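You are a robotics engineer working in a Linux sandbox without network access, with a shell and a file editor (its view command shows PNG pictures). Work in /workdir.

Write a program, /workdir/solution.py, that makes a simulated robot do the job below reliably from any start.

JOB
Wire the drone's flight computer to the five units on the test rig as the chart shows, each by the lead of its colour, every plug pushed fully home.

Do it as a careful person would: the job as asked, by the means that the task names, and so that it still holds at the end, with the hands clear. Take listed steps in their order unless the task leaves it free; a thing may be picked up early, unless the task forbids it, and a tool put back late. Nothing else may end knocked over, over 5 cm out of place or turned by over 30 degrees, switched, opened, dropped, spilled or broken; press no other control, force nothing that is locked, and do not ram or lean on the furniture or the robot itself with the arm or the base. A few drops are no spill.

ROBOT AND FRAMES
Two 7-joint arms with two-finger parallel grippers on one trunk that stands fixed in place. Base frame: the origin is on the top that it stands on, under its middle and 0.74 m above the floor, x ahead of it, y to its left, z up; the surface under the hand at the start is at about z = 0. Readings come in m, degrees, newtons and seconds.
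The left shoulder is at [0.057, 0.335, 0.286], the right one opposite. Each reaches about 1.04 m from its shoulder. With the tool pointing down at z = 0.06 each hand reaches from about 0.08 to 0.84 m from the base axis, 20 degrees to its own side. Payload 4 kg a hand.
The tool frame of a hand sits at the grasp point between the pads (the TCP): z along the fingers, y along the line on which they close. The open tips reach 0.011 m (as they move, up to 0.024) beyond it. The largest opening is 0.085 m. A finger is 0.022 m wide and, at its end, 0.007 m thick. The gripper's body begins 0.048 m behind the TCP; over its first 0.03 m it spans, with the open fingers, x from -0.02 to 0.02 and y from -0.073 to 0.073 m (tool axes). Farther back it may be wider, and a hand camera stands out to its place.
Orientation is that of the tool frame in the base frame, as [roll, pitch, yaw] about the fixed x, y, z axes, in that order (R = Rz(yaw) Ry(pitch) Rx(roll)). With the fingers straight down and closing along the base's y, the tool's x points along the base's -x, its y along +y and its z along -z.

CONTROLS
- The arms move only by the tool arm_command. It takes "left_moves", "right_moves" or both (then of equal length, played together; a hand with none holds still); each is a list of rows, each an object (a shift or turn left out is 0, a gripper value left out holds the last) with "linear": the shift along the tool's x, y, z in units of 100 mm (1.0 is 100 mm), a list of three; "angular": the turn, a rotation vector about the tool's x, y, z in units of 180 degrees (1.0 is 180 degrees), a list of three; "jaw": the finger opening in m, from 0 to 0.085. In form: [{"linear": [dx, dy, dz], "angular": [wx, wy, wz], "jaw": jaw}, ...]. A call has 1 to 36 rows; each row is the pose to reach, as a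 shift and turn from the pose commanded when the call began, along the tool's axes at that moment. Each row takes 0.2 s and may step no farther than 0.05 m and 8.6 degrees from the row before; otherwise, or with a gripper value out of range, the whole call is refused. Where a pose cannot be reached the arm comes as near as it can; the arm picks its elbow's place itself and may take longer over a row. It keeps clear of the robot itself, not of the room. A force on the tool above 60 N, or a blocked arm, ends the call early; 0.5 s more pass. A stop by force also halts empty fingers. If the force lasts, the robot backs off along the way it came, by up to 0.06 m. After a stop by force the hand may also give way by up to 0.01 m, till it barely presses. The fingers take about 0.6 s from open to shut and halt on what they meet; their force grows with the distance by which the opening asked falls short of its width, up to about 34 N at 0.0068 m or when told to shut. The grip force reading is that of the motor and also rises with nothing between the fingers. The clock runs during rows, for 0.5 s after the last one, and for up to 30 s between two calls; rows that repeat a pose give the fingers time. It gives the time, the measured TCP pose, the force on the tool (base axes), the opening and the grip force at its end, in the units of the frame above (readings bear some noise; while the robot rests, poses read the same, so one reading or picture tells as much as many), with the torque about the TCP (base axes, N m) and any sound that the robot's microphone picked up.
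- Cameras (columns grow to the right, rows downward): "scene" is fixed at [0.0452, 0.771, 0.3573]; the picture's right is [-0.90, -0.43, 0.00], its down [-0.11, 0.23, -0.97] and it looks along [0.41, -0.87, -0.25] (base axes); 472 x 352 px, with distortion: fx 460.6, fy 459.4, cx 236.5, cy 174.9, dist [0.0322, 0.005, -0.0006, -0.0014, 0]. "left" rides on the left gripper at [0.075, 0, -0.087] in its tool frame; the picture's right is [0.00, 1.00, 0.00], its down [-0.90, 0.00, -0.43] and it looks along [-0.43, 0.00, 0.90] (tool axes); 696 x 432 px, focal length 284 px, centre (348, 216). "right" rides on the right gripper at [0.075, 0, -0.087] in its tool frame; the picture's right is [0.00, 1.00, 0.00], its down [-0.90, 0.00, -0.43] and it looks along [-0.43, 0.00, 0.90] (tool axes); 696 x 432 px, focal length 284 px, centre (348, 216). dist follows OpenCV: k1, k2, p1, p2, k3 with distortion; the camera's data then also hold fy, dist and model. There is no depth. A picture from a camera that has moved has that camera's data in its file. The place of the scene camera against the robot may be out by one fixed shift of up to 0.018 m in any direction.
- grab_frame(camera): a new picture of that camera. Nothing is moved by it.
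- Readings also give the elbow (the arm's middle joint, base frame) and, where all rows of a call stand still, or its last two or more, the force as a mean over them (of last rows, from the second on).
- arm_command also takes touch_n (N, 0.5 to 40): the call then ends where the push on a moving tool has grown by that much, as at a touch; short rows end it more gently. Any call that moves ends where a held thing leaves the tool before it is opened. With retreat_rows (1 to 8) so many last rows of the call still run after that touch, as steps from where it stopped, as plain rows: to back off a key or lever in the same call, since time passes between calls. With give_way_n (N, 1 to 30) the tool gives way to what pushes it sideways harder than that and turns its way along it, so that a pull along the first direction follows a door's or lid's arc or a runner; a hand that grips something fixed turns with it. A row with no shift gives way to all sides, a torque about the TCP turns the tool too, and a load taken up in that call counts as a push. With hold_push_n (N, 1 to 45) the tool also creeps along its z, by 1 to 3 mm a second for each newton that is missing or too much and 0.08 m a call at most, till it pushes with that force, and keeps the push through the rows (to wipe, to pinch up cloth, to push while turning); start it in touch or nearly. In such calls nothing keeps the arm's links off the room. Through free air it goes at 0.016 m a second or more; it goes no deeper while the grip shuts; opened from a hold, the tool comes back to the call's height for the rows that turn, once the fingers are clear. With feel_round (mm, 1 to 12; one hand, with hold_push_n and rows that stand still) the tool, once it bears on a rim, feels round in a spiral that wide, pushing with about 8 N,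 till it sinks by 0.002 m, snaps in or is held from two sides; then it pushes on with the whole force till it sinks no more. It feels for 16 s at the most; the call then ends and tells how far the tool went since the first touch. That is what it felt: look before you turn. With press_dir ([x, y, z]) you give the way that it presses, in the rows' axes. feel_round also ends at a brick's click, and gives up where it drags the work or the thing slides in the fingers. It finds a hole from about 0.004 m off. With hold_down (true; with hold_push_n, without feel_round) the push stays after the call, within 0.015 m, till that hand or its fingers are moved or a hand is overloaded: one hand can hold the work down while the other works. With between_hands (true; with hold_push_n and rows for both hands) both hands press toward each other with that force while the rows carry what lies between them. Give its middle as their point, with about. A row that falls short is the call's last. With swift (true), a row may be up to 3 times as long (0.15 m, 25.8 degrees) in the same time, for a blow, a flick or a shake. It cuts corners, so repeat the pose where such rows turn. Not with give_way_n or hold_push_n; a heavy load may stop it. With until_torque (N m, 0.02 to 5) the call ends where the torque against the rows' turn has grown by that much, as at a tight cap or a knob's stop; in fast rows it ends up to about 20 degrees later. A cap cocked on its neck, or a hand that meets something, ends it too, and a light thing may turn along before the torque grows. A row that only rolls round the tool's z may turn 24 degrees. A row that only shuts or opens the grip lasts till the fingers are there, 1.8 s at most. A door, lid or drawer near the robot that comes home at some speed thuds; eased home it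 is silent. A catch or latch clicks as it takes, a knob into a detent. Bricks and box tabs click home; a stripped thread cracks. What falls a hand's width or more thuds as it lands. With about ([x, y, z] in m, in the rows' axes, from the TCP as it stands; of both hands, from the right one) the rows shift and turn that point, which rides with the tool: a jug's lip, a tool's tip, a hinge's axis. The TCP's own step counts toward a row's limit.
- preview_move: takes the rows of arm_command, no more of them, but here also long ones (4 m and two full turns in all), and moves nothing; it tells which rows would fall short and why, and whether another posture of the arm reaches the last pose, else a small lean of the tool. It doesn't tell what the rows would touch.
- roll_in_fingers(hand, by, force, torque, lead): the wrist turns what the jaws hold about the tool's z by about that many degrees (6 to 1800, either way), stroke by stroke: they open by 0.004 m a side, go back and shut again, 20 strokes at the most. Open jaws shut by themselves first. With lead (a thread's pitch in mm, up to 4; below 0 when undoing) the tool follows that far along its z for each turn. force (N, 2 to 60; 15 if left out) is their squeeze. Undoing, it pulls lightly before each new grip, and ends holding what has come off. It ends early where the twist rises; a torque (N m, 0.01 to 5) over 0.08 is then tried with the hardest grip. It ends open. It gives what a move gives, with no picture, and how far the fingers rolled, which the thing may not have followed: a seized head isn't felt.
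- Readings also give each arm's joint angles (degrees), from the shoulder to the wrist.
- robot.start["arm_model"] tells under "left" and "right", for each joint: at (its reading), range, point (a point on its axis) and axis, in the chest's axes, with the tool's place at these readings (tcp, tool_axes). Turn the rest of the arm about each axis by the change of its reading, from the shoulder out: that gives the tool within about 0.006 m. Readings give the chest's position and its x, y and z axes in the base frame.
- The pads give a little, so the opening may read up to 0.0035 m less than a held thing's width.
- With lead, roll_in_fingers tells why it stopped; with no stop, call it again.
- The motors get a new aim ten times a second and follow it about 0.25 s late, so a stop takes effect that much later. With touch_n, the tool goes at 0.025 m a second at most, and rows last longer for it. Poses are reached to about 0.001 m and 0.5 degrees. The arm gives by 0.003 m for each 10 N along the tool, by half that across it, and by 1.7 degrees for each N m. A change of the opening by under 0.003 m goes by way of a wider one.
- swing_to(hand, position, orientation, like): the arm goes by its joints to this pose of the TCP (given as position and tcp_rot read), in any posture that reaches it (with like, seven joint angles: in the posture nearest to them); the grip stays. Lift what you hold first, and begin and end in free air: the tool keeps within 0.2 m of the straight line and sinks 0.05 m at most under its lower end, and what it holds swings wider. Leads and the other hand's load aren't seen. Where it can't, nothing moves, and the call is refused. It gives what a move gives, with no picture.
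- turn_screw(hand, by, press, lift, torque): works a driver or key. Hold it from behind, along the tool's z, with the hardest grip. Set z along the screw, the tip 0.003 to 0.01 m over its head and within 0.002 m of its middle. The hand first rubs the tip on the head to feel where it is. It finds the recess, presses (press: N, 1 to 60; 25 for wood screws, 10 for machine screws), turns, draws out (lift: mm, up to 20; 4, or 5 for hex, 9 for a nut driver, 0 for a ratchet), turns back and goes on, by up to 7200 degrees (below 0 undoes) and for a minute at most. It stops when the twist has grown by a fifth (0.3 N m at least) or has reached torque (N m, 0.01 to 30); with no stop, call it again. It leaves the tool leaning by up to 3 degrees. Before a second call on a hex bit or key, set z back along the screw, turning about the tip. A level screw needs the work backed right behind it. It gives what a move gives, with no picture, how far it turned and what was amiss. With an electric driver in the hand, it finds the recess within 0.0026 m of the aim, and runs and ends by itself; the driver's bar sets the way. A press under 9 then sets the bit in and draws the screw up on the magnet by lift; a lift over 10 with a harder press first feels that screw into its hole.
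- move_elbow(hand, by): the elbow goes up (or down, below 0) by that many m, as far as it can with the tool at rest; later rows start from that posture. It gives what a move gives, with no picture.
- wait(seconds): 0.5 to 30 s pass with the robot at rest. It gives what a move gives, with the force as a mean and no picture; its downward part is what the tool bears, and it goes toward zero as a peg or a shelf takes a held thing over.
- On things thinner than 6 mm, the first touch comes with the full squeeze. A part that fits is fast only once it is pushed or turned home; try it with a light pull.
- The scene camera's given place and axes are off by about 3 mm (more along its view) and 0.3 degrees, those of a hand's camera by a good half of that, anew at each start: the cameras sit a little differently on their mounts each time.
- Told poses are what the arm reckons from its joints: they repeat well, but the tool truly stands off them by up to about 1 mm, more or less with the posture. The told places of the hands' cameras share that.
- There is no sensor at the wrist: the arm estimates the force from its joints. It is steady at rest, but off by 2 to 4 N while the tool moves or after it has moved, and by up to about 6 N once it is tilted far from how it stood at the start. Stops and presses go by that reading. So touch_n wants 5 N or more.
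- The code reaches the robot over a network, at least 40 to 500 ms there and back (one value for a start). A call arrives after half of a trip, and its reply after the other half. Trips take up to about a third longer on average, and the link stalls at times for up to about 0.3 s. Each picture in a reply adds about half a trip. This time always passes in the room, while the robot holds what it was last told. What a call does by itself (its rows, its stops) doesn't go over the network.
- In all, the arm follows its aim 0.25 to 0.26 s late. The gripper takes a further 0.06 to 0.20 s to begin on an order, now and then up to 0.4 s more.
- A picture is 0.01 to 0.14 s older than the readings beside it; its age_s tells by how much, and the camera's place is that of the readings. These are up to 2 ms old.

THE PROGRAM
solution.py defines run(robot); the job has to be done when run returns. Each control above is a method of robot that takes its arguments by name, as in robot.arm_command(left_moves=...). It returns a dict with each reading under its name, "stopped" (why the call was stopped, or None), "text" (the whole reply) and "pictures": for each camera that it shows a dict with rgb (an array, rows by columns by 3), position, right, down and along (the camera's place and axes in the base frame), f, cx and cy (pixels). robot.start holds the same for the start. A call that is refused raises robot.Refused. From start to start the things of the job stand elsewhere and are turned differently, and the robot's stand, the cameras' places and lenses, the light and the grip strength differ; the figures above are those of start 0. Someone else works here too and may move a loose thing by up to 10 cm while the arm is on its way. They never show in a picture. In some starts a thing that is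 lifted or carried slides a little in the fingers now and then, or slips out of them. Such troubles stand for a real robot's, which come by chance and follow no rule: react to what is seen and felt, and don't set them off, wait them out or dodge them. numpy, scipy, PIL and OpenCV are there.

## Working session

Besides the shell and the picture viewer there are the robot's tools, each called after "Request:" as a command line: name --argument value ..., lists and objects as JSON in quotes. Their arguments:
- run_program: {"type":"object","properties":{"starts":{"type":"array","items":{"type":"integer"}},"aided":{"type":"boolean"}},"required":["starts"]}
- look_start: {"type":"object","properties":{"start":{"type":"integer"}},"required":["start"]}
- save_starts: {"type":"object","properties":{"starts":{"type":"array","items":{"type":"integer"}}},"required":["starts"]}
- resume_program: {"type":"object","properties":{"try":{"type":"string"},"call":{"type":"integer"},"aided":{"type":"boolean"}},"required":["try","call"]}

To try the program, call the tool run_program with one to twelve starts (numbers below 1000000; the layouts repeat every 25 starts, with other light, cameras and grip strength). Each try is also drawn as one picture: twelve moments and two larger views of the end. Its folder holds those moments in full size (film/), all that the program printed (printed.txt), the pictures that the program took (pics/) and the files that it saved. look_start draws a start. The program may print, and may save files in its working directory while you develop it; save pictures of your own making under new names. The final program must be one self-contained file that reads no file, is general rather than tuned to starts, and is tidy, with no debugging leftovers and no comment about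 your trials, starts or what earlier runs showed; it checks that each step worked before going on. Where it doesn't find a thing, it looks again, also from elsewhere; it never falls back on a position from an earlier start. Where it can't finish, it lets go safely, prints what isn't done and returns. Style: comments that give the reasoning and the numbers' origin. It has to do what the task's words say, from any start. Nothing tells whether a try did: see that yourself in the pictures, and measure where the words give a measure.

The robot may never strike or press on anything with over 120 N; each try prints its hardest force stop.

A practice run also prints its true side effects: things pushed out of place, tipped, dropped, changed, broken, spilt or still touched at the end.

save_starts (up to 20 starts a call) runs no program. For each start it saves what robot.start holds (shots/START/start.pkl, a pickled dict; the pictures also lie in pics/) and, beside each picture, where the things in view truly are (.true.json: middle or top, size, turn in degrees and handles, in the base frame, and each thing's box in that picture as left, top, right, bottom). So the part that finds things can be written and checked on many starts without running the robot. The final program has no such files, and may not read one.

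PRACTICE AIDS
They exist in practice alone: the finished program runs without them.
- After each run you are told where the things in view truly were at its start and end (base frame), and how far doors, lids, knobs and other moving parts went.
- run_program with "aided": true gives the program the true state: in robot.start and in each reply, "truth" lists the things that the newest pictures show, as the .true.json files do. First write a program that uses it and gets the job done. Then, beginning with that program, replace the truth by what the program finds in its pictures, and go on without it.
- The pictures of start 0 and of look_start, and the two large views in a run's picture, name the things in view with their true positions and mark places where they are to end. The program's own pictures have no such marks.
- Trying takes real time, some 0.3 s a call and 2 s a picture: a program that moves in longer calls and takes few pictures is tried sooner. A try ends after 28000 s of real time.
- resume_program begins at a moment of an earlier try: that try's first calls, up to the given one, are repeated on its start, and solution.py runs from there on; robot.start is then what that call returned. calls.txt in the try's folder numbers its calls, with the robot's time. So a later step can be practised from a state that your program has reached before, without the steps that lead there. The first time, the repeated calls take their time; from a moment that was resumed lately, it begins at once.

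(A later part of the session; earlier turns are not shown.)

View /workdir/tmp/m1.png

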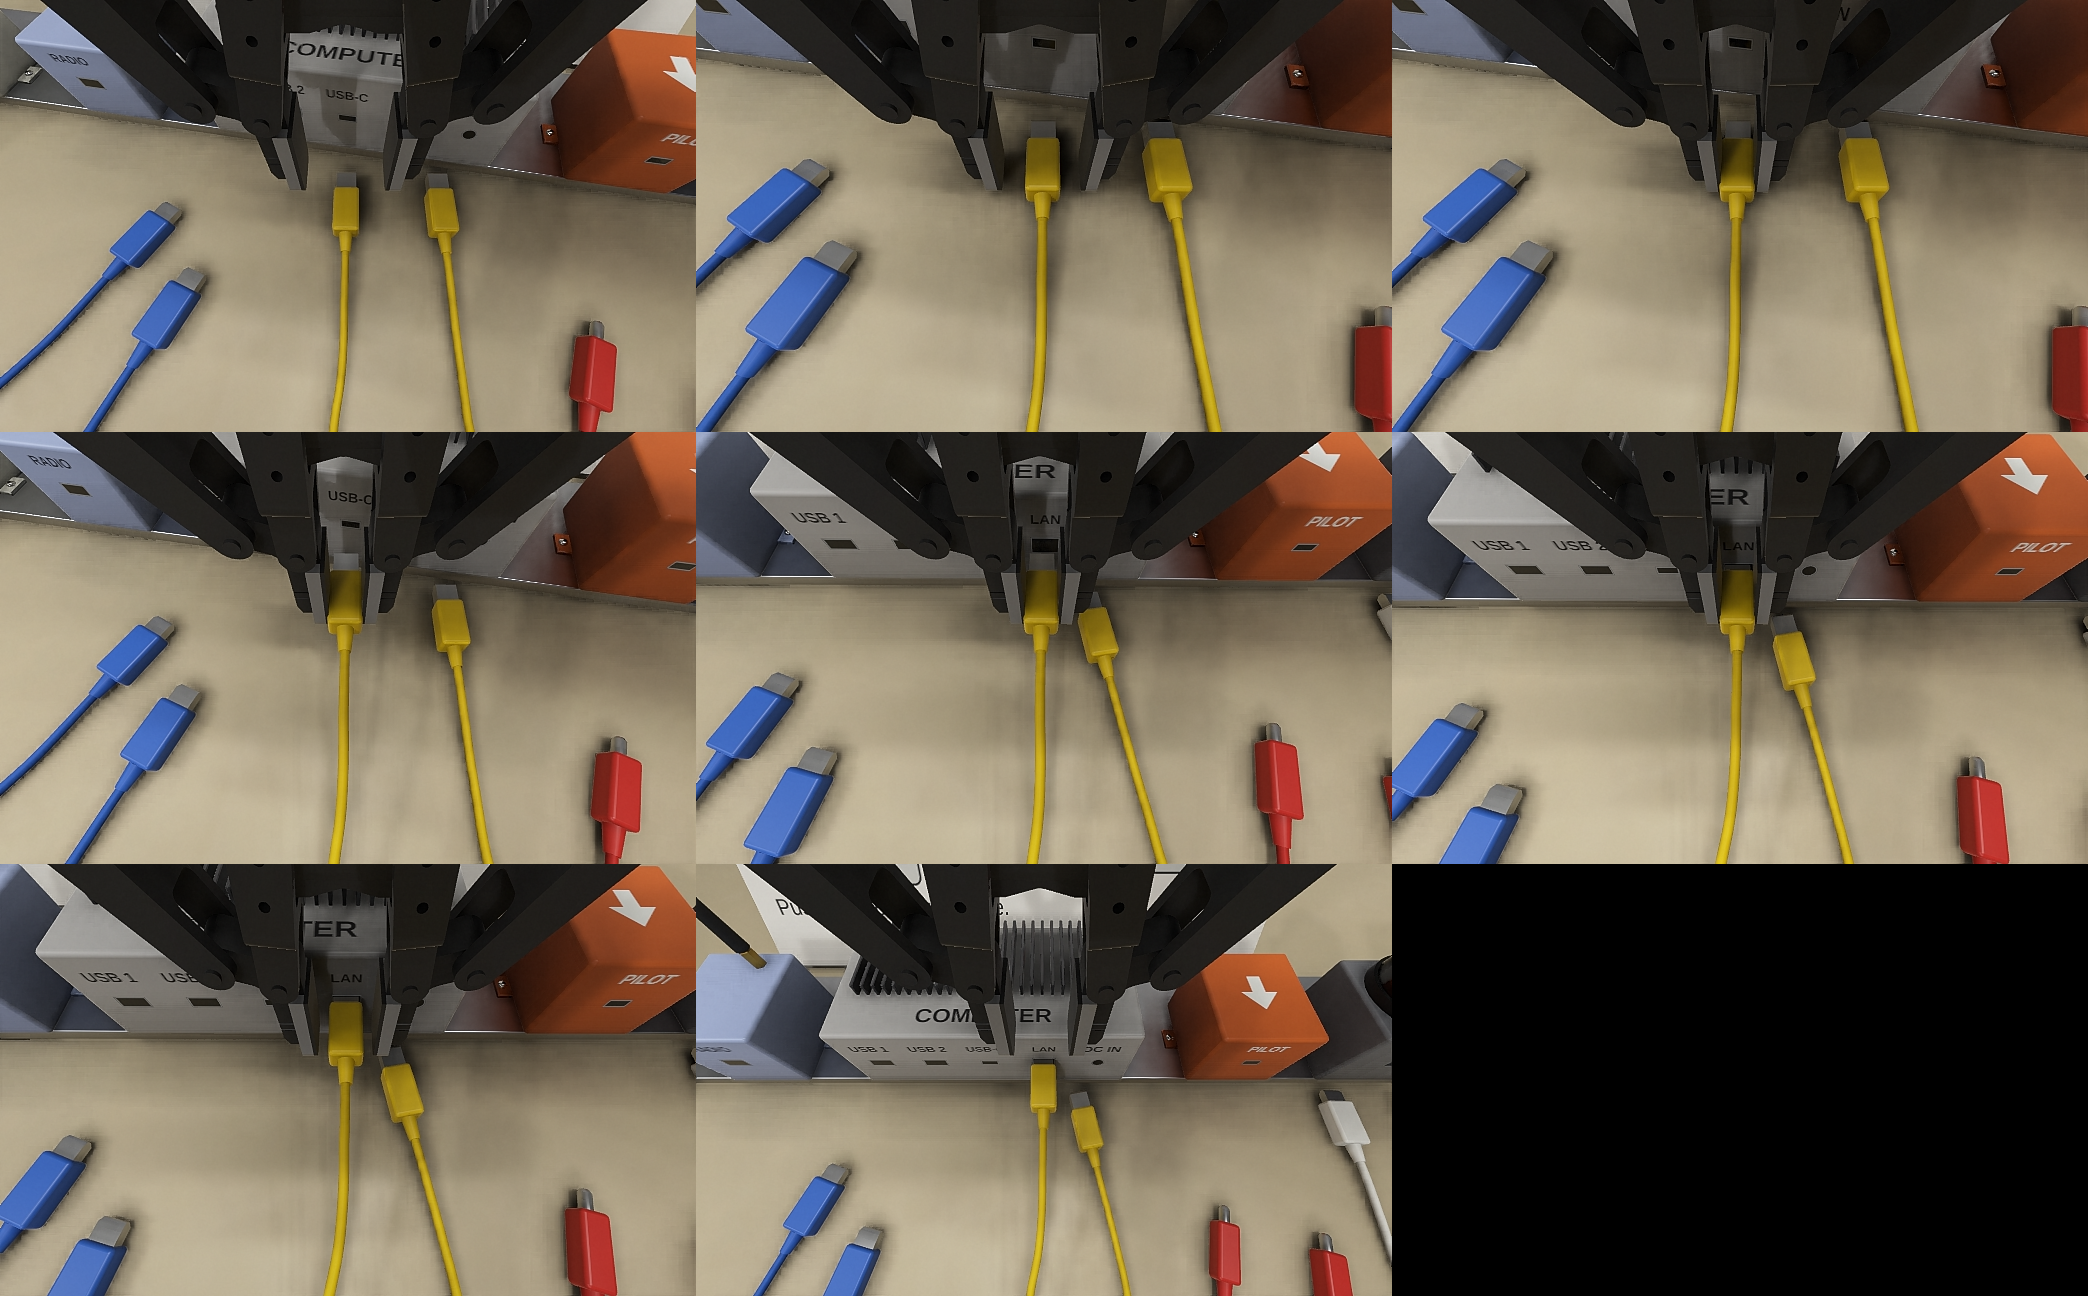

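```bash
cd /workdir; cat > base.py <<'E'
import numpy as np, cv2, pickle, time
from scipy.spatial.transform import Rotation as Rot

DOWN = np.array([[-1.,0,0],[0,1,0],[0,0,-1]])
def pose_R(yaw=0., lean=0., roll=0.):
    # lean>0: fingers point forward (+x)
    return (Rot.from_euler('z',yaw,degrees=True)*Rot.from_euler('x',roll,degrees=True)*Rot.from_euler('y',-lean,degrees=True)).as_matrix()@DOWN

class Arm:
    def __init__(s, robot, side):
        s.robot, s.side = robot, side
        s.take(robot.start); s.sync()
    def sync(s):
        s.pc, s.Rc = s.p.copy(), s.R.copy()
    def take(s, r):
        s.r = r
        s.p = np.array(r[s.side+'_position']); s.R = Rot.from_euler('xyz', r[s.side+'_tcp_rot'], degrees=True).as_matrix()
        s.F = np.array(r[s.side+'_contact_force']); s.w = r[s.side+'_gripper_width']
    def go(s, p=None, R=None, jaw=None, step=0.04, turn=7., hold=0, **kw):
        p = s.pc if p is None else np.array(p,float); R = s.Rc if R is None else R
        d = s.Rc.T@(p-s.pc); w = Rot.from_matrix(s.Rc.T@R).as_rotvec(degrees=True)
        n = int(max(1,np.ceil(np.linalg.norm(d)/step), np.ceil(np.linalg.norm(w)/turn)))
        rows=[]
        for i in list(range(1,n+1))+[n]*hold:
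            row={'linear':(d*i/n*10).tolist(),'angular':(w*i/n/180).tolist()}
            if jaw is not None: row['jaw']=jaw
            rows.append(row)
        r = s.robot.arm_command(**{s.side+'_moves':rows}, **kw)
        s.take(r)
        s.pc, s.Rc = p, R
        if r['stopped'] or 'hold_push_n' in kw: s.sync()
        return r
    def look(s):
        r = s.robot.grab_frame(camera=s.side)
        s.truth=r.get('truth')
        return r['pictures'][s.side]
def show(A,tag):
    r=A.r; s=A.side
    extra=[l for l in r['text'].split('\n') if not l.startswith(('left_','right_','chest','clock','left joints','right joints'))]
    print(tag, r['clock'], A.p, 'err',np.round((A.p-A.pc)*1000,1), r[s+'_tcp_rot'], 'F',A.F,'w',A.w, r['stopped'], extra)
def plugs(r,name):
    return [(t['centre'],t['yaw'],t['tilt'],t['foot_top_z']) for t in r.get('truth',[]) if t['name']==name+' plug']
E
cat base.py > solution.py; cat >> solution.py <<'E'
FX=0.4495; CY=-0.0092
JOBS=[('yellow',-0.034,1),('yellow',-0.26,0),('red',-0.068,1),('red',-0.355,0),('blue',0.068,-1),('blue',0.29,0),('green',0,-1),('green',-0.165,0),('white',0.034,1),('white',0.16,0)]
HALF={'yellow':0.026,'red':0.025,'blue':0.025,'white':0.025,'green':0.023}
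W={'yellow':0.015,'red':0.012,'blue':0.017,'white':0.017,'green':0.014}
def run(robot):
    L=Arm(robot,'left'); R=Arm(robot,'right')
    PARK={'left':[0.33,0.48,0.3],'right':[0.33,-0.48,0.3]}
    L.go(PARK['left'],pose_R()); R.go(PARK['right'],pose_R())
    cur=None
    for k,(col,dy,sg) in enumerate(JOBS):
        A = L if col in('blue','white') and k!=8 or k==6 else R
        if cur is not None and cur is not A: cur.go(PARK[cur.side],pose_R())
        cur=A
        A.go([0.36,0.0 if k in(7,9) else {'yellow':-0.05,'red':-0.15,'blue':0.1,'green':0.2,'white':-0.2}[col],0.25],pose_R(),jaw=0.085); A.look()
        ps=[p for p in plugs({'truth':A.truth},col) if p[0][2]<0.025]
        print('==',col,ps)
        if not ps: continue
        ps.sort(key=lambda p:-sg*p[0][1])
        c,yaw,_,_=ps[0]; c=np.array(c)
        Rg=pose_R(yaw+90)
        A.go([c[0],c[1],0.07],Rg,jaw=W[col]+0.014); A.look()
        A.go([c[0],c[1],0.0255],Rg); show(A,'down')
        A.go(jaw=0.0); show(A,'shut'); dz=A.p[2]-c[2]
        A.go(A.pc+[-0.005,0,0.06]); show(A,'lift')
        T=np.array([FX-HALF[col]-0.006,CY+dy,0.036+dz])
        A.go(T+[-0.02,0,0.03],pose_R(),step=0.03); A.go(T,pose_R()); show(A,'pre'); A.look(); print(plugs(A.r,col))
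        A.go(hold=10,hold_push_n=25,press_dir=[-1,0,0],feel_round=4); show(A,'push'); print(plugs(A.r,col))
        A.go(hold=5,hold_push_n=35,press_dir=[-1,0,0]); show(A,'push'); print(plugs(A.r,col))
        A.look()
        A.go(jaw=W[col]+0.006); show(A,'open'); print(plugs(A.r,col))
        A.go(A.pc+[-0.01,0,0.05]); show(A,'up'); A.look(); print(plugs(A.r,col))
    cur.go([0.36,0,0.3],jaw=0.085); cur.look()
E
```

```text
(no output)
```

Request:
run_program --starts '[0]' --aided true

```text
start 0: the program ran to its end; ended at 363 s after 167 calls; force stops 4, the hardest at 60 N; side effects: none; picture: runs/006_start0/film.png
truly, at the start (base frame, m): blue lead middle [0.244, 0.122, 0.004]; blue plug middle [0.367, 0.095, 0.005], turned -110.0 degrees; blue plug middle [0.331, 0.062, 0.005], turned -104.0 degrees; white lead middle [0.303, -0.273, 0.003]; white plug middle [0.419, -0.249, 0.005], turned -92.0 degrees; white plug middle [0.417, -0.305, 0.005], turned -92.0 degrees; green lead middle [0.236, 0.185, 0.002]; green plug middle [0.326, 0.258, 0.005], turned -63.0 degrees; green plug middle [0.35, 0.208, 0.005], turned -68.0 degrees; yellow lead middle [0.296, -0.064, 0.003]; yellow plug middle [0.406, -0.017, 0.007], turned -80.0 degrees; yellow plug middle [0.416, -0.072, 0.007], turned -80.0 degrees; red lead middle [0.226, -0.143, 0.003]; red plug middle [0.344, -0.146, 0.006], turned -105.0 degrees; red plug middle [0.329, -0.2, 0.006], turned -105.0 degrees; wiring chart middle [0.664, -0.02, 0.133], turned -90.0 degrees
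truly, at the end (base frame, m): blue lead middle [0.329, 0.15, 0.012]; blue plug middle [0.425, 0.273, 0.005], turned -53.0 degrees; blue plug middle [0.434, 0.059, 0.037], turned -92.0 degrees; white lead middle [0.307, -0.297, 0.002]; white plug middle [0.421, -0.252, 0.005], turned -75.0 degrees; white plug middle [0.418, -0.305, 0.005], turned -83.0 degrees; green lead middle [0.236, 0.184, 0.002]; green plug middle [0.327, 0.256, 0.005], turned -64.0 degrees; green plug middle [0.35, 0.208, 0.005], turned -65.0 degrees; yellow lead middle [0.343, -0.172, 0.012]; yellow plug middle [0.435, -0.044, 0.036], turned -89.0 degrees; yellow plug middle [0.424, -0.334, 0.008], turned -130.0 degrees; red lead middle [0.319, -0.303, 0.005]; red plug middle [0.426, -0.355, 0.006], turned -114.0 degrees; red plug middle [0.403, -0.24, 0.007], turned -43.0 degrees; wiring chart middle [0.664, -0.02, 0.133], turned -90.0 degrees
truly, parts that move: stapler arm turns from 0 (shut) to 9 (open) degrees: -0 at the start, -0 to -0 on the way, -0 at the end
['stops so far: 4, the hardest at 60 N']
[([0.421, -0.252, 0.005], -75.0, 91, [0.0, 0.011]), ([0.418, -0.305, 0.005], -83.0, 90, [0.0, 0.01])]
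up 308.7 [0.4491 0.0149 0.1297] err [19.4 -3.1 -3.7] [-177.9, 0.1, -179.6] F [-0.3  0.3 -0.2] w 0.0228 None ['stops so far: 4, the hardest at 60 N']
[([0.421, -0.252, 0.005], -75.0, 91, [0.0, 0.011]), ([0.418, -0.305, 0.005], -83.0, 90, [0.0, 0.01])]
== white [([0.421, -0.252, 0.005], -75.0, 91, [0.0, 0.011]), ([0.418, -0.305, 0.005], -83.0, 90, [0.0, 0.01])]
down 320.6 [ 0.4407 -0.2623  0.0521] err [ 19.7 -10.3  26.6] [-177.2, 1.9, -164.5] F [-14.1   1.2  27.6] w 0.0376 None ['stops so far: 4, the hardest at 60 N']
shut 326.4 [ 0.4406 -0.2642  0.0526] err [ 19.6 -12.2  27.1] [-177.0, 1.4, -164.3] F [-12.6  -4.8  26.1] w 0.0335 None ['stops so far: 4, the hardest at 60 N']
lift 327.6 [ 0.4443 -0.2543  0.083 ] err [0. 0. 0.] [-179.4, 2.8, -164.1] F [-2.4  9.1 32.3] w 0.0324 stopped in row 2 (left hand): the held thing left the tool; the commanded pose is now the measured one ['stops so far: 4, the hardest at 60 N', 'stopped in row 2 (left hand): the held thing left the tool; the commanded pose is now the measured one']
pre 331.9 [0.4159 0.1513 0.0551] err [ -2.6   0.5 -28.5] [-179.6, -1.3, 179.5] F [-3.  -0.7  0.3] w 0.032 None ['stops so far: 4, the hardest at 60 N']
[([0.421, -0.252, 0.005], -75.0, 91, [0.0, 0.011]), ([0.418, -0.305, 0.005], -83.0, 90, [0.0, 0.01])]
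push 350.7 [0.4385 0.1487 0.0587] err [0. 0. 0.] [-179.9, -1.6, 179.6] F [-10.3   5.    2.2] w 0.032 None ['the left tool went since the first touch: [0.0001, -0.0021, 0.0033]', 'stops so far: 4, the hardest at 60 N']
[([0.421, -0.252, 0.005], -75.0, 91, [0.0, 0.011]), ([0.418, -0.305, 0.005], -83.0, 90, [0.0, 0.01])]
push 352.6 [0.4387 0.1487 0.0588] err [0. 0. 0.] [179.7, -2.5, 179.9] F [-35.3   7.4   8.5] w 0.032 None ['stops so far: 4, the hardest at 60 N']
[([0.421, -0.252, 0.005], -75.0, 91, [0.0, 0.011]), ([0.418, -0.305, 0.005], -83.0, 90, [0.0, 0.01])]
open 359.0 [0.4385 0.1487 0.059 ] err [-0.2  0.   0.2] [179.6, -2.5, 179.9] F [-2.7  1.1 -0.1] w 0.032 None ['stops so far: 4, the hardest at 60 N']
[([0.421, -0.252, 0.005], -75.0, 91, [0.0, 0.011]), ([0.418, -0.305, 0.005], -83.0, 90, [0.0, 0.01])]
up 360.1 [0.445  0.1471 0.1093] err [16.3 -1.6  0.5] [-179.5, -1.1, 179.4] F [-0.4 -1.4 -1.4] w 0.032 None ['stops so far: 4, the hardest at 60 N']
[([0.421, -0.252, 0.005], -75.0, 91, [0.0, 0.011]), ([0.418, -0.305, 0.005], -83.0, 90, [0.0, 0.01])]
```

```bash
cd /workdir; d=$(ls -d runs/* | tail -1); cat $d/printed.txt; ls $d/pics/*png | xargs -n1 basename | tr '\n' ' '
```

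```text
== yellow [([0.406, -0.017, 0.007], -80.0, 90, [0.0, 0.013]), ([0.416, -0.072, 0.007], -80.0, 90, [0.0, 0.013])]
down 13.7 [ 0.4061 -0.0162  0.0258] err [0.1 0.8 0.3] [179.8, -0.1, -170.0] F [-0.6  1.3  0.8] w 0.0296 None []
shut 15.0 [ 0.4062 -0.0166  0.0257] err [0.2 0.4 0.2] [179.8, 0.0, -170.0] F [-0.4  1.4  0.2] w 0.0152 None []
lift 16.8 [ 0.4012 -0.0165  0.0858] err [0.2 0.5 0.3] [179.8, -0.1, -170.0] F [-1.6  1.4 -0.4] w 0.0152 None []
pre 18.8 [ 0.4173 -0.042   0.0539] err [-0.2  1.2 -0.8] [179.9, -0.2, -179.8] F [-1.7  0.2 -0.4] w 0.0152 None []
[([0.418, -0.042, 0.035], -90.0, 90, [0.028, 0.042]), ([0.416, -0.072, 0.007], -80.0, 90, [0.0, 0.013])]
push 22.9 [ 0.4376 -0.0436  0.0562] err [0. 0. 0.] [-179.2, -3.1, -179.8] F [-2.3  0.7 -0.5] w 0.0149 stopped in row 11 (right hand): it sank and bears again, or is held from two sides; the commanded pose is now the measured one ['the right tool went since the first touch: [0.0098, 0.0002, 0.0011]', 'heard: snap', 'stopped in row 11 (right hand): it sank and bears again, or is held from two sides; the commanded pose is now the measured one']
[([0.437, -0.044, 0.037], -90.0, 87, [0.029, 0.045]), ([0.416, -0.073, 0.007], -79.0, 90, [0.0, 0.013])]
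push 24.8 [ 0.4384 -0.0435  0.0566] err [0. 0. 0.] [-178.7, -4.8, -179.4] F [-35.5  -5.7   9.7] w 0.0152 None []
[([0.437, -0.044, 0.037], -89.0, 86, [0.029, 0.046]), ([0.416, -0.073, 0.007], -79.0, 90, [0.0, 0.013])]
open 27.0 [ 0.4383 -0.0435  0.0565] err [-0.1  0.  -0.1] [-178.7, -4.7, -179.4] F [-0.6  1.2 -2. ] w 0.0208 None []
[([0.437, -0.044, 0.037], -90.0, 88, [0.029, 0.044]), ([0.416, -0.073, 0.007], -79.0, 90, [0.0, 0.013])]
up 28.1 [ 0.4456 -0.0444  0.1037] err [17.2 -0.9 -2.9] [-179.3, -3.9, -179.9] F [-0.9  1.3 -1.1] w 0.0208 None []
[([0.437, -0.044, 0.037], -90.0, 88, [0.029, 0.044]), ([0.416, -0.073, 0.007], -79.0, 90, [0.0, 0.013])]
== yellow [([0.416, -0.073, 0.007], -79.0, 90, [0.0, 0.013])]
down 34.3 [ 0.4327 -0.0653  0.0432] err [0. 0. 0.] [178.7, 2.9, -168.9] F [-0.9 -7.9  1.8] w 0.04 stopped in row 2 (right hand): the force on the tool passed its limit at 60 N (the readings are from after the stop); the commanded pose is now the measured one ['stops so far: 1, the hardest at 60 N', 'stopped in row 2 (right hand): the force on the tool passed its limit at 60 N (the readings are from after the stop); the commanded pose is now the measured one']
shut 40.0 [ 0.4323 -0.0595  0.0449] err [-0.4  5.8  1.7] [178.1, 2.8, -168.9] F [-0.4 -1.5  1.8] w 0.0272 None ['stops so far: 1, the hardest at 60 N']
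lift 41.2 [ 0.4282 -0.0601  0.1038] err [0.5 5.2 0.6] [178.0, 2.8, -168.9] F [ 1.1  2.4 -1.2] w 0.0272 None ['stops so far: 1, the hardest at 60 N']
pre 44.3 [ 0.4181 -0.2634  0.0727] err [ 0.6  5.8 -1.2] [179.5, -0.2, -179.5] F [-1.2  2.   0.6] w 0.0272 None ['stops so far: 1, the hardest at 60 N']
[([0.436, -0.042, 0.035], -95.0, 93, [0.027, 0.043]), ([0.416, -0.073, 0.007], -79.0, 90, [0.0, 0.013])]
push 63.0 [ 0.4393 -0.2594  0.0697] err [0. 0. 0.] [179.7, -1.0, -179.9] F [-9.6 -1.9 -3.5] w 0.0272 None ['the right tool went since the first touch: [0.0001, 0.0042, -0.0029]', 'stops so far: 1, the hardest at 60 N']
[([0.436, -0.042, 0.035], -95.0, 93, [0.027, 0.043]), ([0.416, -0.073, 0.007], -79.0, 90, [0.0, 0.013])]
push 65.0 [ 0.4396 -0.2593  0.0699] err [0. 0. 0.] [180.0, -2.4, 180.0] F [-34.9  -1.2   4.9] w 0.0272 None ['stops so far: 1, the hardest at 60 N']
[([0.436, -0.042, 0.035], -95.0, 93, [0.027, 0.043]), ([0.416, -0.073, 0.007], -79.0, 90, [0.0, 0.013])]
open 67.0 [ 0.4394 -0.2593  0.0699] err [-0.2  0.   0. ] [180.0, -2.4, 180.0] F [-0.5  0.6 -0.5] w 0.0212 None ['stops so far: 1, the hardest at 60 N']
[([0.436, -0.042, 0.035], -95.0, 93, [0.027, 0.043]), ([0.416, -0.073, 0.007], -79.0, 90, [0.0, 0.013])]
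up 68.0 [ 0.4473 -0.2585  0.1225] err [17.7  0.8  2.6] [179.6, -0.6, 180.0] F [-0.4  0.9 -0.2] w 0.0212 None ['stops so far: 1, the hardest at 60 N']
[([0.436, -0.042, 0.035], -95.0, 93, [0.027, 0.043]), ([0.416, -0.073, 0.007], -79.0, 90, [0.0, 0.013])]
== red [([0.344, -0.146, 0.006], -105.0, 90, [0.0, 0.012]), ([0.329, -0.2, 0.006], -105.0, 90, [0.0, 0.012])]
down 73.4 [ 0.3646 -0.1445  0.0253] err [20.6  1.5 -0.2] [178.9, 1.9, 165.3] F [-0.3  0.5  0.6] w 0.0264 None ['stops so far: 1, the hardest at 60 N']
shut 74.7 [ 0.3646 -0.1446  0.025 ] err [20.6  1.4 -0.5] [178.9, 1.9, 165.3] F [0.1 0.4 0.5] w 0.0124 None ['stops so far: 1, the hardest at 60 N']
lift 76.0 [ 0.357  -0.1453  0.0854] err [18.   0.7 -0.1] [178.9, 1.9, 165.3] F [ 0.9  0.8 -1.2] w 0.0124 None ['stops so far: 1, the hardest at 60 N']
pre 78.4 [ 0.4381 -0.0761  0.0582] err [19.6  1.1  3.2] [179.6, 2.2, -179.9] F [-1.3  1.9  1.3] w 0.0124 None ['stops so far: 1, the hardest at 60 N']
[([0.418, -0.076, 0.039], -88.0, 90, [0.033, 0.045]), ([0.332, -0.2, 0.006], -124.0, 90, [0.0, 0.012])]
push 96.0 [ 0.4386 -0.0765  0.0572] err [0. 0. 0.] [-179.6, 1.5, -179.6] F [-8.6  0.2  3.2] w 0.012 None ['the right tool went since the first touch: [0.0, -0.0007, -0.0008]', 'stops so far: 1, the hardest at 60 N']
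[([0.419, -0.077, 0.038], -88.0, 89, [0.032, 0.045]), ([0.333, -0.2, 0.006], -127.0, 90, [0.0, 0.012])]
push 97.9 [ 0.4391 -0.0764  0.0574] err [0. 0. 0.] [-179.4, 0.0, -179.4] F [-36.2  -1.8   7.8] w 0.012 None ['stops so far: 1, the hardest at 60 N']
[([0.419, -0.077, 0.039], -88.0, 88, [0.032, 0.046]), ([0.333, -0.2, 0.006], -127.0, 90, [0.0, 0.012])]
open 99.7 [ 0.439  -0.0766  0.0573] err [-0.1 -0.2 -0.1] [-179.3, 0.0, -179.3] F [-0.2  0.4 -0.9] w 0.018 None ['stops so far: 1, the hardest at 60 N']
[([0.42, -0.074, 0.019], -99.0, 90, [0.013, 0.025]), ([0.333, -0.2, 0.006], -128.0, 90, [0.0, 0.012])]
up 100.9 [ 0.4389 -0.0796  0.0786] err [0. 0. 0.] [-179.7, 0.1, -179.8] F [-0.9  1.3 -0.6] w 0.018 stopped in row 2 (right hand): the force on the tool passed its limit at 60 N (the readings are from after the stop); the commanded pose is now the measured one ['stops so far: 2, the hardest at 60 N', 'stopped in row 2 (right hand): the force on the tool passed its limit at 60 N (the readings are from after the stop); the commanded pose is now the measured one']
[([0.42, -0.074, 0.019], -99.0, 90, [0.013, 0.025]), ([0.333, -0.2, 0.006], -128.0, 90, [0.0, 0.012])]
== red [([0.42, -0.074, 0.019], -99.0, 90, [0.013, 0.025]), ([0.333, -0.2, 0.006], -128.0, 90, [0.0, 0.012])]
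down 106.6 [ 0.4207 -0.0752  0.0261] err [ 0.7 -1.2  0.6] [179.8, 0.1, 171.1] F [ 0.4 -1.5  3.3] w 0.0256 None ['stops so far: 2, the hardest at 60 N']
shut 108.1 [ 0.4201 -0.0741  0.0261] err [ 0.1 -0.1  0.6] [179.7, 0.1, 171.1] F [0.4 0.9 0.5] w 0.0152 None ['stops so far: 2, the hardest at 60 N']
lift 109.3 [ 0.4154 -0.0741  0.0856] err [ 0.4 -0.1  0.1] [179.8, 0.1, 171.0] F [-1.   1.5 -0.3] w 0.0152 None ['stops so far: 2, the hardest at 60 N']
pre 112.9 [ 0.4184 -0.3643  0.0428] err [-0.1 -0.1 -0.3] [-179.9, 0.1, -179.8] F [-1.2  1.2 -0.8] w 0.0152 None ['stops so far: 2, the hardest at 60 N']
[([0.414, -0.363, 0.04], -96.0, 109, [0.026, 0.054]), ([0.389, -0.244, 0.006], -42.0, 89, [0.0, 0.013])]
push 131.1 [ 0.4287 -0.3631  0.0433] err [0. 0. 0.] [179.9, -0.6, -179.8] F [-8.4  2.6 -2. ] w 0.0149 None ['the right tool went since the first touch: [0.0001, 0.0011, 0.0009]', 'stops so far: 2, the hardest at 60 N']
[([0.424, -0.363, 0.041], -96.0, 109, [0.027, 0.055]), ([0.4, -0.238, 0.007], -33.0, 87, [0.0, 0.014])]
push 133.0 [ 0.4294 -0.3636  0.0439] err [0. 0. 0.] [-180.0, -2.6, -179.6] F [-35.4   3.2   6.9] w 0.0149 None ['stops so far: 2, the hardest at 60 N']
[([0.425, -0.363, 0.041], -95.0, 107, [0.028, 0.054]), ([0.4, -0.238, 0.007], -34.0, 87, [0.0, 0.014])]
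open 134.5 [ 0.4373 -0.3634  0.0441] err [7.9 0.2 0.2] [179.9, -0.4, 179.8] F [-25.4   4.    4.8] w 0.018 None ['stops so far: 2, the hardest at 60 N']
[([0.426, -0.355, 0.006], -114.0, 89, [0.0, 0.013]), ([0.403, -0.24, 0.007], -43.0, 87, [0.0, 0.014])]
up 135.6 [ 0.4378 -0.3646  0.0946] err [18.4 -1.   0.7] [179.9, 0.3, 179.9] F [ 0.9  1.4 -0.5] w 0.018 None ['stops so far: 2, the hardest at 60 N']
[([0.426, -0.355, 0.006], -114.0, 89, [0.0, 0.013]), ([0.403, -0.24, 0.007], -43.0, 87, [0.0, 0.014])]
== blue [([0.367, 0.095, 0.005], -110.0, 90, [0.0, 0.01]), ([0.331, 0.062, 0.005], -104.0, 90, [0.0, 0.01])]
down 145.1 [0.3308 0.062  0.0265] err [-0.2  0.   1. ] [-179.9, 0.1, 166.0] F [-1.8  0.2  0.9] w 0.0312 None ['stops so far: 2, the hardest at 60 N']
shut 146.9 [0.3314 0.061  0.0266] err [ 0.4 -1.   1.1] [-179.8, 0.1, 166.0] F [-1.8  0.6  0.5] w 0.0168 None ['stops so far: 2, the hardest at 60 N']
lift 148.0 [0.3266 0.0604 0.0868] err [ 0.6 -1.6  1.3] [-179.8, 0.2, 166.0] F [-1.6 -0.4 -1.3] w 0.0168 None ['stops so far: 2, the hardest at 60 N']
pre 150.3 [0.4189 0.0578 0.058 ] err [ 0.4 -1.   0.4] [-179.8, -0.1, 179.7] F [-2.7 -0.7 -0.6] w 0.0168 None ['stops so far: 2, the hardest at 60 N']
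[([0.385, 0.099, 0.005], -96.0, 90, [0.0, 0.01]), ([0.419, 0.058, 0.037], -90.0, 90, [0.032, 0.042])]
push 154.8 [0.4359 0.0578 0.0594] err [0. 0. 0.] [179.6, -5.9, 179.5] F [-3.5 -1.2  0.1] w 0.0168 stopped in row 11 (left hand): it sank and bears again, or is held from two sides; the commanded pose is now the measured one ['the left tool went since the first touch: [0.0082, 0.0001, 0.0017]', 'heard: snap', 'stops so far: 2, the hardest at 60 N', 'stopped in row 11 (left hand): it sank and bears again, or is held from two sides; the commanded pose is now the measured one']
[([0.399, 0.105, 0.005], -91.0, 90, [0.0, 0.01]), ([0.434, 0.058, 0.038], -90.0, 84, [0.03, 0.046])]
push 156.8 [0.4368 0.0578 0.0597] err [0. 0. 0.] [179.1, -7.9, 179.0] F [-34.3   3.5  13.2] w 0.0172 None ['stops so far: 2, the hardest at 60 N']
[([0.4, 0.106, 0.005], -90.0, 90, [0.0, 0.01]), ([0.434, 0.058, 0.039], -91.0, 83, [0.03, 0.047])]
open 159.4 [0.4366 0.0578 0.0596] err [-0.2  0.  -0.1] [179.1, -7.8, 179.1] F [-2.4 -0.4  1. ] w 0.0228 None ['stops so far: 2, the hardest at 60 N']
[([0.4, 0.106, 0.005], -90.0, 90, [0.0, 0.01]), ([0.434, 0.058, 0.037], -90.0, 87, [0.031, 0.044])]
up 160.4 [0.4413 0.0578 0.1074] err [14.5  0.  -2.3] [179.6, -5.8, 179.6] F [-2.9  0.5 -0.4] w 0.0228 None ['stops so far: 2, the hardest at 60 N']
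[([0.4, 0.106, 0.005], -90.0, 90, [0.0, 0.01]), ([0.434, 0.058, 0.037], -90.0, 87, [0.031, 0.044])]
== blue [([0.4, 0.106, 0.005], -90.0, 90, [0.0, 0.01])]
down 165.9 [0.4172 0.1051 0.0235] err [17.2 -0.9 -2. ] [-179.9, 2.0, -179.5] F [-2.6  0.5  8. ] w 0.0308 None ['stops so far: 2, the hardest at 60 N']
shut 167.1 [0.418  0.1059 0.0244] err [18.  -0.1 -1.1] [-180.0, 2.1, -179.6] F [-3.1  3.8  9.6] w 0.0168 None ['stops so far: 2, the hardest at 60 N']
lift 168.2 [0.4103 0.1059 0.0811] err [15.3 -0.1 -4.4] [-179.7, 2.2, -179.5] F [-0.6  1.1 -0.7] w 0.0168 None ['stops so far: 2, the hardest at 60 N']
pre 171.2 [0.4333 0.2806 0.0508] err [14.8 -0.2 -4.6] [-179.7, 2.2, -179.6] F [-2.1 -1.1  0.6] w 0.0168 None ['stops so far: 2, the hardest at 60 N']
[([0.415, 0.281, 0.031], -89.0, 92, [0.025, 0.037]), ([0.434, 0.059, 0.037], -92.0, 87, [0.031, 0.043])]
push 188.9 [0.4377 0.2807 0.0506] err [0. 0. 0.] [178.1, 1.5, -179.6] F [-9.2  4.5 -0.2] w 0.0168 None ['the left tool went since the first touch: [0.0, 0.0003, 0.0]', 'stops so far: 2, the hardest at 60 N']
[([0.42, 0.281, 0.031], -89.0, 91, [0.025, 0.037]), ([0.434, 0.059, 0.037], -92.0, 88, [0.031, 0.042])]
push 190.8 [0.4387 0.2807 0.0508] err [0. 0. 0.] [178.3, -0.1, 179.9] F [-36.4   4.3   8.7] w 0.0168 None ['stops so far: 2, the hardest at 60 N']
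[([0.42, 0.282, 0.032], -90.0, 90, [0.026, 0.037]), ([0.434, 0.059, 0.037], -92.0, 88, [0.031, 0.042])]
open 192.8 [0.4387 0.2806 0.0508] err [ 0.  -0.1  0. ] [178.4, -0.1, -180.0] F [-1.2  0.7 -0.4] w 0.0228 None ['stops so far: 2, the hardest at 60 N']
[([0.425, 0.274, 0.005], -54.0, 90, [0.0, 0.01]), ([0.434, 0.059, 0.037], -92.0, 88, [0.031, 0.042])]
up 193.9 [0.4455 0.278  0.1015] err [16.8 -2.7  0.7] [178.6, 1.5, -179.7] F [-2.6  0.7  0.1] w 0.0228 None ['stops so far: 2, the hardest at 60 N']
[([0.425, 0.274, 0.005], -54.0, 90, [0.0, 0.01]), ([0.434, 0.059, 0.037], -92.0, 88, [0.031, 0.042])]
== green [([0.326, 0.258, 0.005], -63.0, 90, [0.0, 0.009]), ([0.35, 0.208, 0.005], -67.0, 90, [0.0, 0.009])]
down 199.1 [0.3708 0.2056 0.0319] err [20.8 -2.4  6.4] [-179.3, 1.8, -156.3] F [-3.8  2.6 25.4] w 0.0291 None ['stops so far: 2, the hardest at 60 N']
shut 200.2 [0.3691 0.2096 0.0331] err [0. 0. 0.] [179.9, 1.6, -156.3] F [-2.  -0.2  3. ] w 0.0112 stopped in row 1 (left hand): the force on the tool passed its limit at 60 N (the readings are from after the stop); the commanded pose is now the measured one ['stops so far: 3, the hardest at 60 N', 'stopped in row 1 (left hand): the force on the tool passed its limit at 60 N (the readings are from after the stop); the commanded pose is now the measured one']
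lift 201.2 [0.3637 0.2097 0.0931] err [-0.4  0.1  0. ] [179.9, 1.8, -156.4] F [-1.7 -1.1 -0.9] w 0.0116 None ['stops so far: 3, the hardest at 60 N']
pre 204.6 [ 0.4207 -0.0092  0.063 ] err [ 0.2  0.  -1.1] [179.6, 0.2, -179.8] F [-2.1 -0.4  1.7] w 0.0116 None ['stops so far: 3, the hardest at 60 N']
[([0.326, 0.258, 0.005], -63.0, 90, [0.0, 0.009]), ([0.35, 0.208, 0.005], -65.0, 90, [0.0, 0.009])]
push 221.0 [0.4385 0.0006 0.0646] err [0. 0. 0.] [-178.9, -0.7, 179.7] F [-10.6  -2.5  -7.2] w 0.0112 None ['the left tool went since the first touch: [0.0, 0.01, 0.0014]', 'stops so far: 3, the hardest at 60 N']
[([0.326, 0.258, 0.005], -63.0, 90, [0.0, 0.009]), ([0.35, 0.208, 0.005], -65.0, 90, [0.0, 0.009])]
push 222.8 [0.4387 0.001  0.0652] err [0. 0. 0.] [-179.2, -1.6, 179.4] F [-35.2   3.2   0.7] w 0.0112 None ['stops so far: 3, the hardest at 60 N']
[([0.326, 0.258, 0.005], -63.0, 90, [0.0, 0.009]), ([0.35, 0.208, 0.005], -65.0, 90, [0.0, 0.009])]
open 224.8 [0.4385 0.0012 0.0654] err [-0.2  0.2  0.2] [-179.2, -1.7, 179.5] F [-2.  -0.3  0.5] w 0.0196 None ['stops so far: 3, the hardest at 60 N']
[([0.326, 0.258, 0.005], -63.0, 90, [0.0, 0.009]), ([0.35, 0.208, 0.005], -65.0, 90, [0.0, 0.009])]
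up 226.1 [0.4491 0.0021 0.1204] err [20.4  1.1  5.2] [-178.9, 0.2, -180.0] F [-1.6  0.6 -0.1] w 0.0196 None ['stops so far: 3, the hardest at 60 N']
[([0.326, 0.258, 0.005], -63.0, 90, [0.0, 0.009]), ([0.35, 0.208, 0.005], -65.0, 90, [0.0, 0.009])]
== green [([0.326, 0.258, 0.005], -63.0, 90, [0.0, 0.009]), ([0.35, 0.208, 0.005], -65.0, 90, [0.0, 0.009])]
down 237.9 [0.3511 0.2608 0.032 ] err [25.1  2.8  6.5] [-179.6, 2.4, -153.3] F [-3.9  1.8 12.3] w 0.0291 None ['stops so far: 3, the hardest at 60 N']
shut 239.2 [0.3506 0.2623 0.0333] err [24.6  4.3  7.8] [-179.7, 2.5, -153.3] F [-4.8  5.2 13.5] w 0.0 None ['stops so far: 3, the hardest at 60 N']
lift 240.3 [0.3508 0.2566 0.0521] err [0. 0. 0.] [-178.9, 2.7, -153.3] F [-1.   0.   1.2] w 0.0 stopped in row 2 (right hand): the held thing left the tool; the commanded pose is now the measured one ['stops so far: 3, the hardest at 60 N', 'stopped in row 2 (right hand): the held thing left the tool; the commanded pose is now the measured one']
pre 246.4 [ 0.42   -0.1755  0.0632] err [-0.5 -1.3 -1.1] [-179.6, -0.2, -179.8] F [-0.2  1.4 -0.6] w 0.0 None ['stops so far: 3, the hardest at 60 N']
[([0.327, 0.256, 0.005], -64.0, 90, [0.0, 0.009]), ([0.35, 0.208, 0.005], -65.0, 90, [0.0, 0.009])]
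push 265.2 [ 0.4393 -0.1756  0.062 ] err [0. 0. 0.] [-178.4, -0.6, 179.8] F [-8.5 -1.8 -0.6] w 0.0 None ['the right tool went since the first touch: [0.0, -0.0006, -0.0006]', 'stops so far: 3, the hardest at 60 N']
[([0.327, 0.256, 0.005], -64.0, 90, [0.0, 0.009]), ([0.35, 0.208, 0.005], -65.0, 90, [0.0, 0.009])]
push 267.1 [ 0.4394 -0.1756  0.0622] err [0. 0. 0.] [-179.2, -1.7, -180.0] F [-34.2  -5.1   6.4] w 0.0 None ['stops so far: 3, the hardest at 60 N']
[([0.327, 0.256, 0.005], -64.0, 90, [0.0, 0.009]), ([0.35, 0.208, 0.005], -65.0, 90, [0.0, 0.009])]
open 269.3 [ 0.4392 -0.1756  0.0622] err [-0.2  0.   0. ] [-179.2, -1.7, -180.0] F [-1.   1.5 -0.5] w 0.02 None ['stops so far: 3, the hardest at 60 N']
[([0.327, 0.256, 0.005], -64.0, 90, [0.0, 0.009]), ([0.35, 0.208, 0.005], -65.0, 90, [0.0, 0.009])]
up 270.5 [ 0.4474 -0.1731  0.1134] err [18.   2.5  1.2] [-179.9, -0.4, 180.0] F [ 0.9  0.1 -0.7] w 0.02 None ['stops so far: 3, the hardest at 60 N']
[([0.327, 0.256, 0.005], -64.0, 90, [0.0, 0.009]), ([0.35, 0.208, 0.005], -65.0, 90, [0.0, 0.009])]
== white [([0.421, -0.252, 0.005], -75.0, 91, [0.0, 0.011]), ([0.418, -0.305, 0.005], -83.0, 90, [0.0, 0.01])]
down 275.6 [ 0.4344 -0.2495  0.0436] err [13.4  2.5 18.1] [-178.2, 1.6, -165.3] F [-21.4  -0.9  49. ] w 0.0324 None ['stops so far: 3, the hardest at 60 N']
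shut 281.3 [ 0.438  -0.2618  0.045 ] err [17.  -9.8 19.5] [-178.6, 2.4, -165.8] F [-16.3 -20.6  51.6] w 0.006 None ['stops so far: 3, the hardest at 60 N']
lift 282.3 [ 0.437  -0.2558  0.0453] err [0. 0. 0.] [-179.9, 1.7, -165.7] F [-1.2  1.2  1.7] w 0.0 stopped in row 2 (right hand): the force on the tool passed its limit at 60 N (the readings are from after the stop); the commanded pose is now the measured one ['stops so far: 4, the hardest at 60 N', 'stopped in row 2 (right hand): the force on the tool passed its limit at 60 N (the readings are from after the stop); the commanded pose is now the measured one']
pre 285.8 [0.4181 0.0247 0.077 ] err [-0.4 -0.1  1. ] [179.7, -0.1, -179.7] F [0.  0.8 0.3] w 0.0 None ['stops so far: 4, the hardest at 60 N']
[([0.421, -0.252, 0.005], -75.0, 91, [0.0, 0.011]), ([0.418, -0.305, 0.005], -83.0, 90, [0.0, 0.01])]
push 302.8 [0.4392 0.0175 0.083 ] err [0. 0. 0.] [-178.4, -0.4, -179.5] F [-9.3  3.9  4.8] w 0.0 None ['the right tool went since the first touch: [0.0, -0.0074, 0.0053]', 'stops so far: 4, the hardest at 60 N']
[([0.421, -0.252, 0.005], -75.0, 91, [0.0, 0.011]), ([0.418, -0.305, 0.005], -83.0, 90, [0.0, 0.01])]
push 304.7 [0.4397 0.018  0.0834] err [0. 0. 0.] [-177.9, -2.2, -179.1] F [-34.5  -3.1  12. ] w 0.0004 None ['stops so far: 4, the hardest at 60 N']
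[([0.421, -0.252, 0.005], -75.0, 91, [0.0, 0.011]), ([0.418, -0.305, 0.005], -83.0, 90, [0.0, 0.01])]
open 306.8 [0.4395 0.0181 0.0831] err [-0.2  0.1 -0.3] [-177.9, -2.4, -179.1] F [-1.8  0.6  0.5] w 0.0228 None ['stops so far: 4, the hardest at 60 N']
[([0.421, -0.252, 0.005], -75.0, 91, [0.0, 0.011]), ([0.418, -0.305, 0.005], -83.0, 90, [0.0, 0.01])]
up 308.7 [0.4491 0.0149 0.1297] err [19.4 -3.1 -3.7] [-177.9, 0.1, -179.6] F [-0.3  0.3 -0.2] w 0.0228 None ['stops so far: 4, the hardest at 60 N']
[([0.421, -0.252, 0.005], -75.0, 91, [0.0, 0.011]), ([0.418, -0.305, 0.005], -83.0, 90, [0.0, 0.01])]
== white [([0.421, -0.252, 0.005], -75.0, 91, [0.0, 0.011]), ([0.418, -0.305, 0.005], -83.0, 90, [0.0, 0.01])]
down 320.6 [ 0.4407 -0.2623  0.0521] err [ 19.7 -10.3  26.6] [-177.2, 1.9, -164.5] F [-14.1   1.2  27.6] w 0.0376 None ['stops so far: 4, the hardest at 60 N']
shut 326.4 [ 0.4406 -0.2642  0.0526] err [ 19.6 -12.2  27.1] [-177.0, 1.4, -164.3] F [-12.6  -4.8  26.1] w 0.0335 None ['stops so far: 4, the hardest at 60 N']
lift 327.6 [ 0.4443 -0.2543  0.083 ] err [0. 0. 0.] [-179.4, 2.8, -164.1] F [-2.4  9.1 32.3] w 0.0324 stopped in row 2 (left hand): the held thing left the tool; the commanded pose is now the measured one ['stops so far: 4, the hardest at 60 N', 'stopped in row 2 (left hand): the held thing left the tool; the commanded pose is now the measured one']
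pre 331.9 [0.4159 0.1513 0.0551] err [ -2.6   0.5 -28.5] [-179.6, -1.3, 179.5] F [-3.  -0.7  0.3] w 0.032 None ['stops so far: 4, the hardest at 60 N']
[([0.421, -0.252, 0.005], -75.0, 91, [0.0, 0.011]), ([0.418, -0.305, 0.005], -83.0, 90, [0.0, 0.01])]
push 350.7 [0.4385 0.1487 0.0587] err [0. 0. 0.] [-179.9, -1.6, 179.6] F [-10.3   5.    2.2] w 0.032 None ['the left tool went since the first touch: [0.0001, -0.0021, 0.0033]', 'stops so far: 4, the hardest at 60 N']
[([0.421, -0.252, 0.005], -75.0, 91, [0.0, 0.011]), ([0.418, -0.305, 0.005], -83.0, 90, [0.0, 0.01])]
push 352.6 [0.4387 0.1487 0.0588] err [0. 0. 0.] [179.7, -2.5, 179.9] F [-35.3   7.4   8.5] w 0.032 None ['stops so far: 4, the hardest at 60 N']
[([0.421, -0.252, 0.005], -75.0, 91, [0.0, 0.011]), ([0.418, -0.305, 0.005], -83.0, 90, [0.0, 0.01])]
open 359.0 [0.4385 0.1487 0.059 ] err [-0.2  0.   0.2] [179.6, -2.5, 179.9] F [-2.7  1.1 -0.1] w 0.032 None ['stops so far: 4, the hardest at 60 N']
[([0.421, -0.252, 0.005], -75.0, 91, [0.0, 0.011]), ([0.418, -0.305, 0.005], -83.0, 90, [0.0, 0.01])]
up 360.1 [0.445  0.1471 0.1093] err [16.3 -1.6  0.5] [-179.5, -1.1, 179.4] F [-0.4 -1.4 -1.4] w 0.032 None ['stops so far: 4, the hardest at 60 N']
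[([0.421, -0.252, 0.005], -75.0, 91, [0.0, 0.011]), ([0.418, -0.305, 0.005], -83.0, 90, [0.0, 0.01])]
000_left.png 000_right.png 000_scene.png 005_right.png 008_right.png 015_right.png 019_right.png 023_right.png 025_right.png 027_right.png 035_right.png 039_right.png 042_right.png 045_right.png 047_right.png 054_right.png 059_right.png 062_right.png 065_right.png 067_right.png 075_right.png 079_right.png 082_right.png 086_left.png 088_left.png 095_left.png 099_left.png 102_left.png 104_left.png 107_left.png 113_left.png 117_left.png 120_left.png 122_left.png 124_left.png 131_left.png 135_left.png 138_left.png 142_right.png 144_right.png 151_right.png 155_right.png 158_right.png 160_right.png 162_right.png 169_right.png 173_right.png 176_right.png 179_left.png 182_left.png 188_left.png 192_left.png 195_left.png 197_left.png 
```

```bash
cd /workdir; sed -i "s/if r\['stopped'\] or 'hold_push_n' in kw: s.sync()/if 'now the measured one' in r['text']: s.sync()/" base.py; cat base.py > solution.py; cat >> solution.py <<'E'
FX=0.4495; CY=-0.0095
HALF={'yellow':0.026,'red':0.025,'blue':0.025,'white':0.025,'green':0.023}
W={'yellow':0.015,'red':0.012,'blue':0.017,'white':0.017,'green':0.014}
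def heard(r): return [l for l in r['text'].split('\n') if l.startswith('heard')]
def run(robot):
    L=Arm(robot,'left'); R=Arm(robot,'right')
    L.go([0.33,0.48,0.3],pose_R())
    A=R
    for col,dy,c0 in [('red',-0.355,(0.329,-0.2)),('yellow',-0.26,(0.416,-0.072)),('blue',0.068,(0.331,0.062)),('green',0,(0.35,0.208))]:
        A.go([c0[0],c0[1],0.15],pose_R(),jaw=W[col]+0.014); A.look()
        ps=plugs({'truth':A.truth},col); ps.sort(key=lambda p:np.hypot(p[0][0]-c0[0],p[0][1]-c0[1]))
        c,yaw,_,_=ps[0]; c=np.array(c); Rg=pose_R(yaw+90)
        A.go([c[0],c[1],0.07],Rg); A.go([c[0],c[1],0.0255],Rg); A.go(jaw=0.0); dz=A.p[2]-c[2]
        A.go(A.pc+[-0.005,0,0.06])
        T=np.array([FX-HALF[col]-0.003,CY+dy,0.036+dz])
        A.go(T+[-0.02,0,0.03],pose_R(),step=0.03); A.go(T,pose_R()); A.look()
        print('==',col,[p for p in plugs(A.r,col) if p[0][2]>0.02], 'T',T)
        for oy,oz in [(0,0),(1.2,0),(2,0),(3,0),(-1.2,0),(-2,0),(-3,0),(0,1.2),(0,2),(0,3),(0,-1.2),(0,-2),(0,-3)]:
            P=T+[0,oy/1000,oz/1000]
            A.go(P); p0=A.p.copy()
            A.go(P+[0.009,0,0],step=0.002)
            print((oy,oz),'start',np.round((p0-T)*1000,1),'end',np.round((A.p-T)*1000,1),'F',A.F,'pitch',A.r['right_tcp_rot'][1],heard(A.r))
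            A.go(P+[-0.004,0,0],step=0.004)
        A.go(T)
        for k in range(5,32,2):
            A.go(T+[k/1000,0,0],step=0.002)
            print(k,np.round((A.p-T)*1000,1),'F',A.F,'pitch',A.r['right_tcp_rot'][1],heard(A.r),[p[:3] for p in plugs(A.r,col) if p[0][2]>0.02])
            if A.F[0]<-27: break
        A.go(A.p.copy()); show(A,'relax')
        p0=A.p.copy()
        for k in (2,4):
            A.go(p0-[k/1000,0,0]); print('pull',k,np.round((A.p-p0)*1000,1),A.F,heard(A.r))
        A.go(p0+[0.008,0,0]); A.go(p0); A.go(jaw=W[col]+0.006); A.go(A.pc+[-0.005,0,0.05]); A.look(); print([p[:3] for p in plugs(A.r,col)])
E
```

```text
(no output)
```

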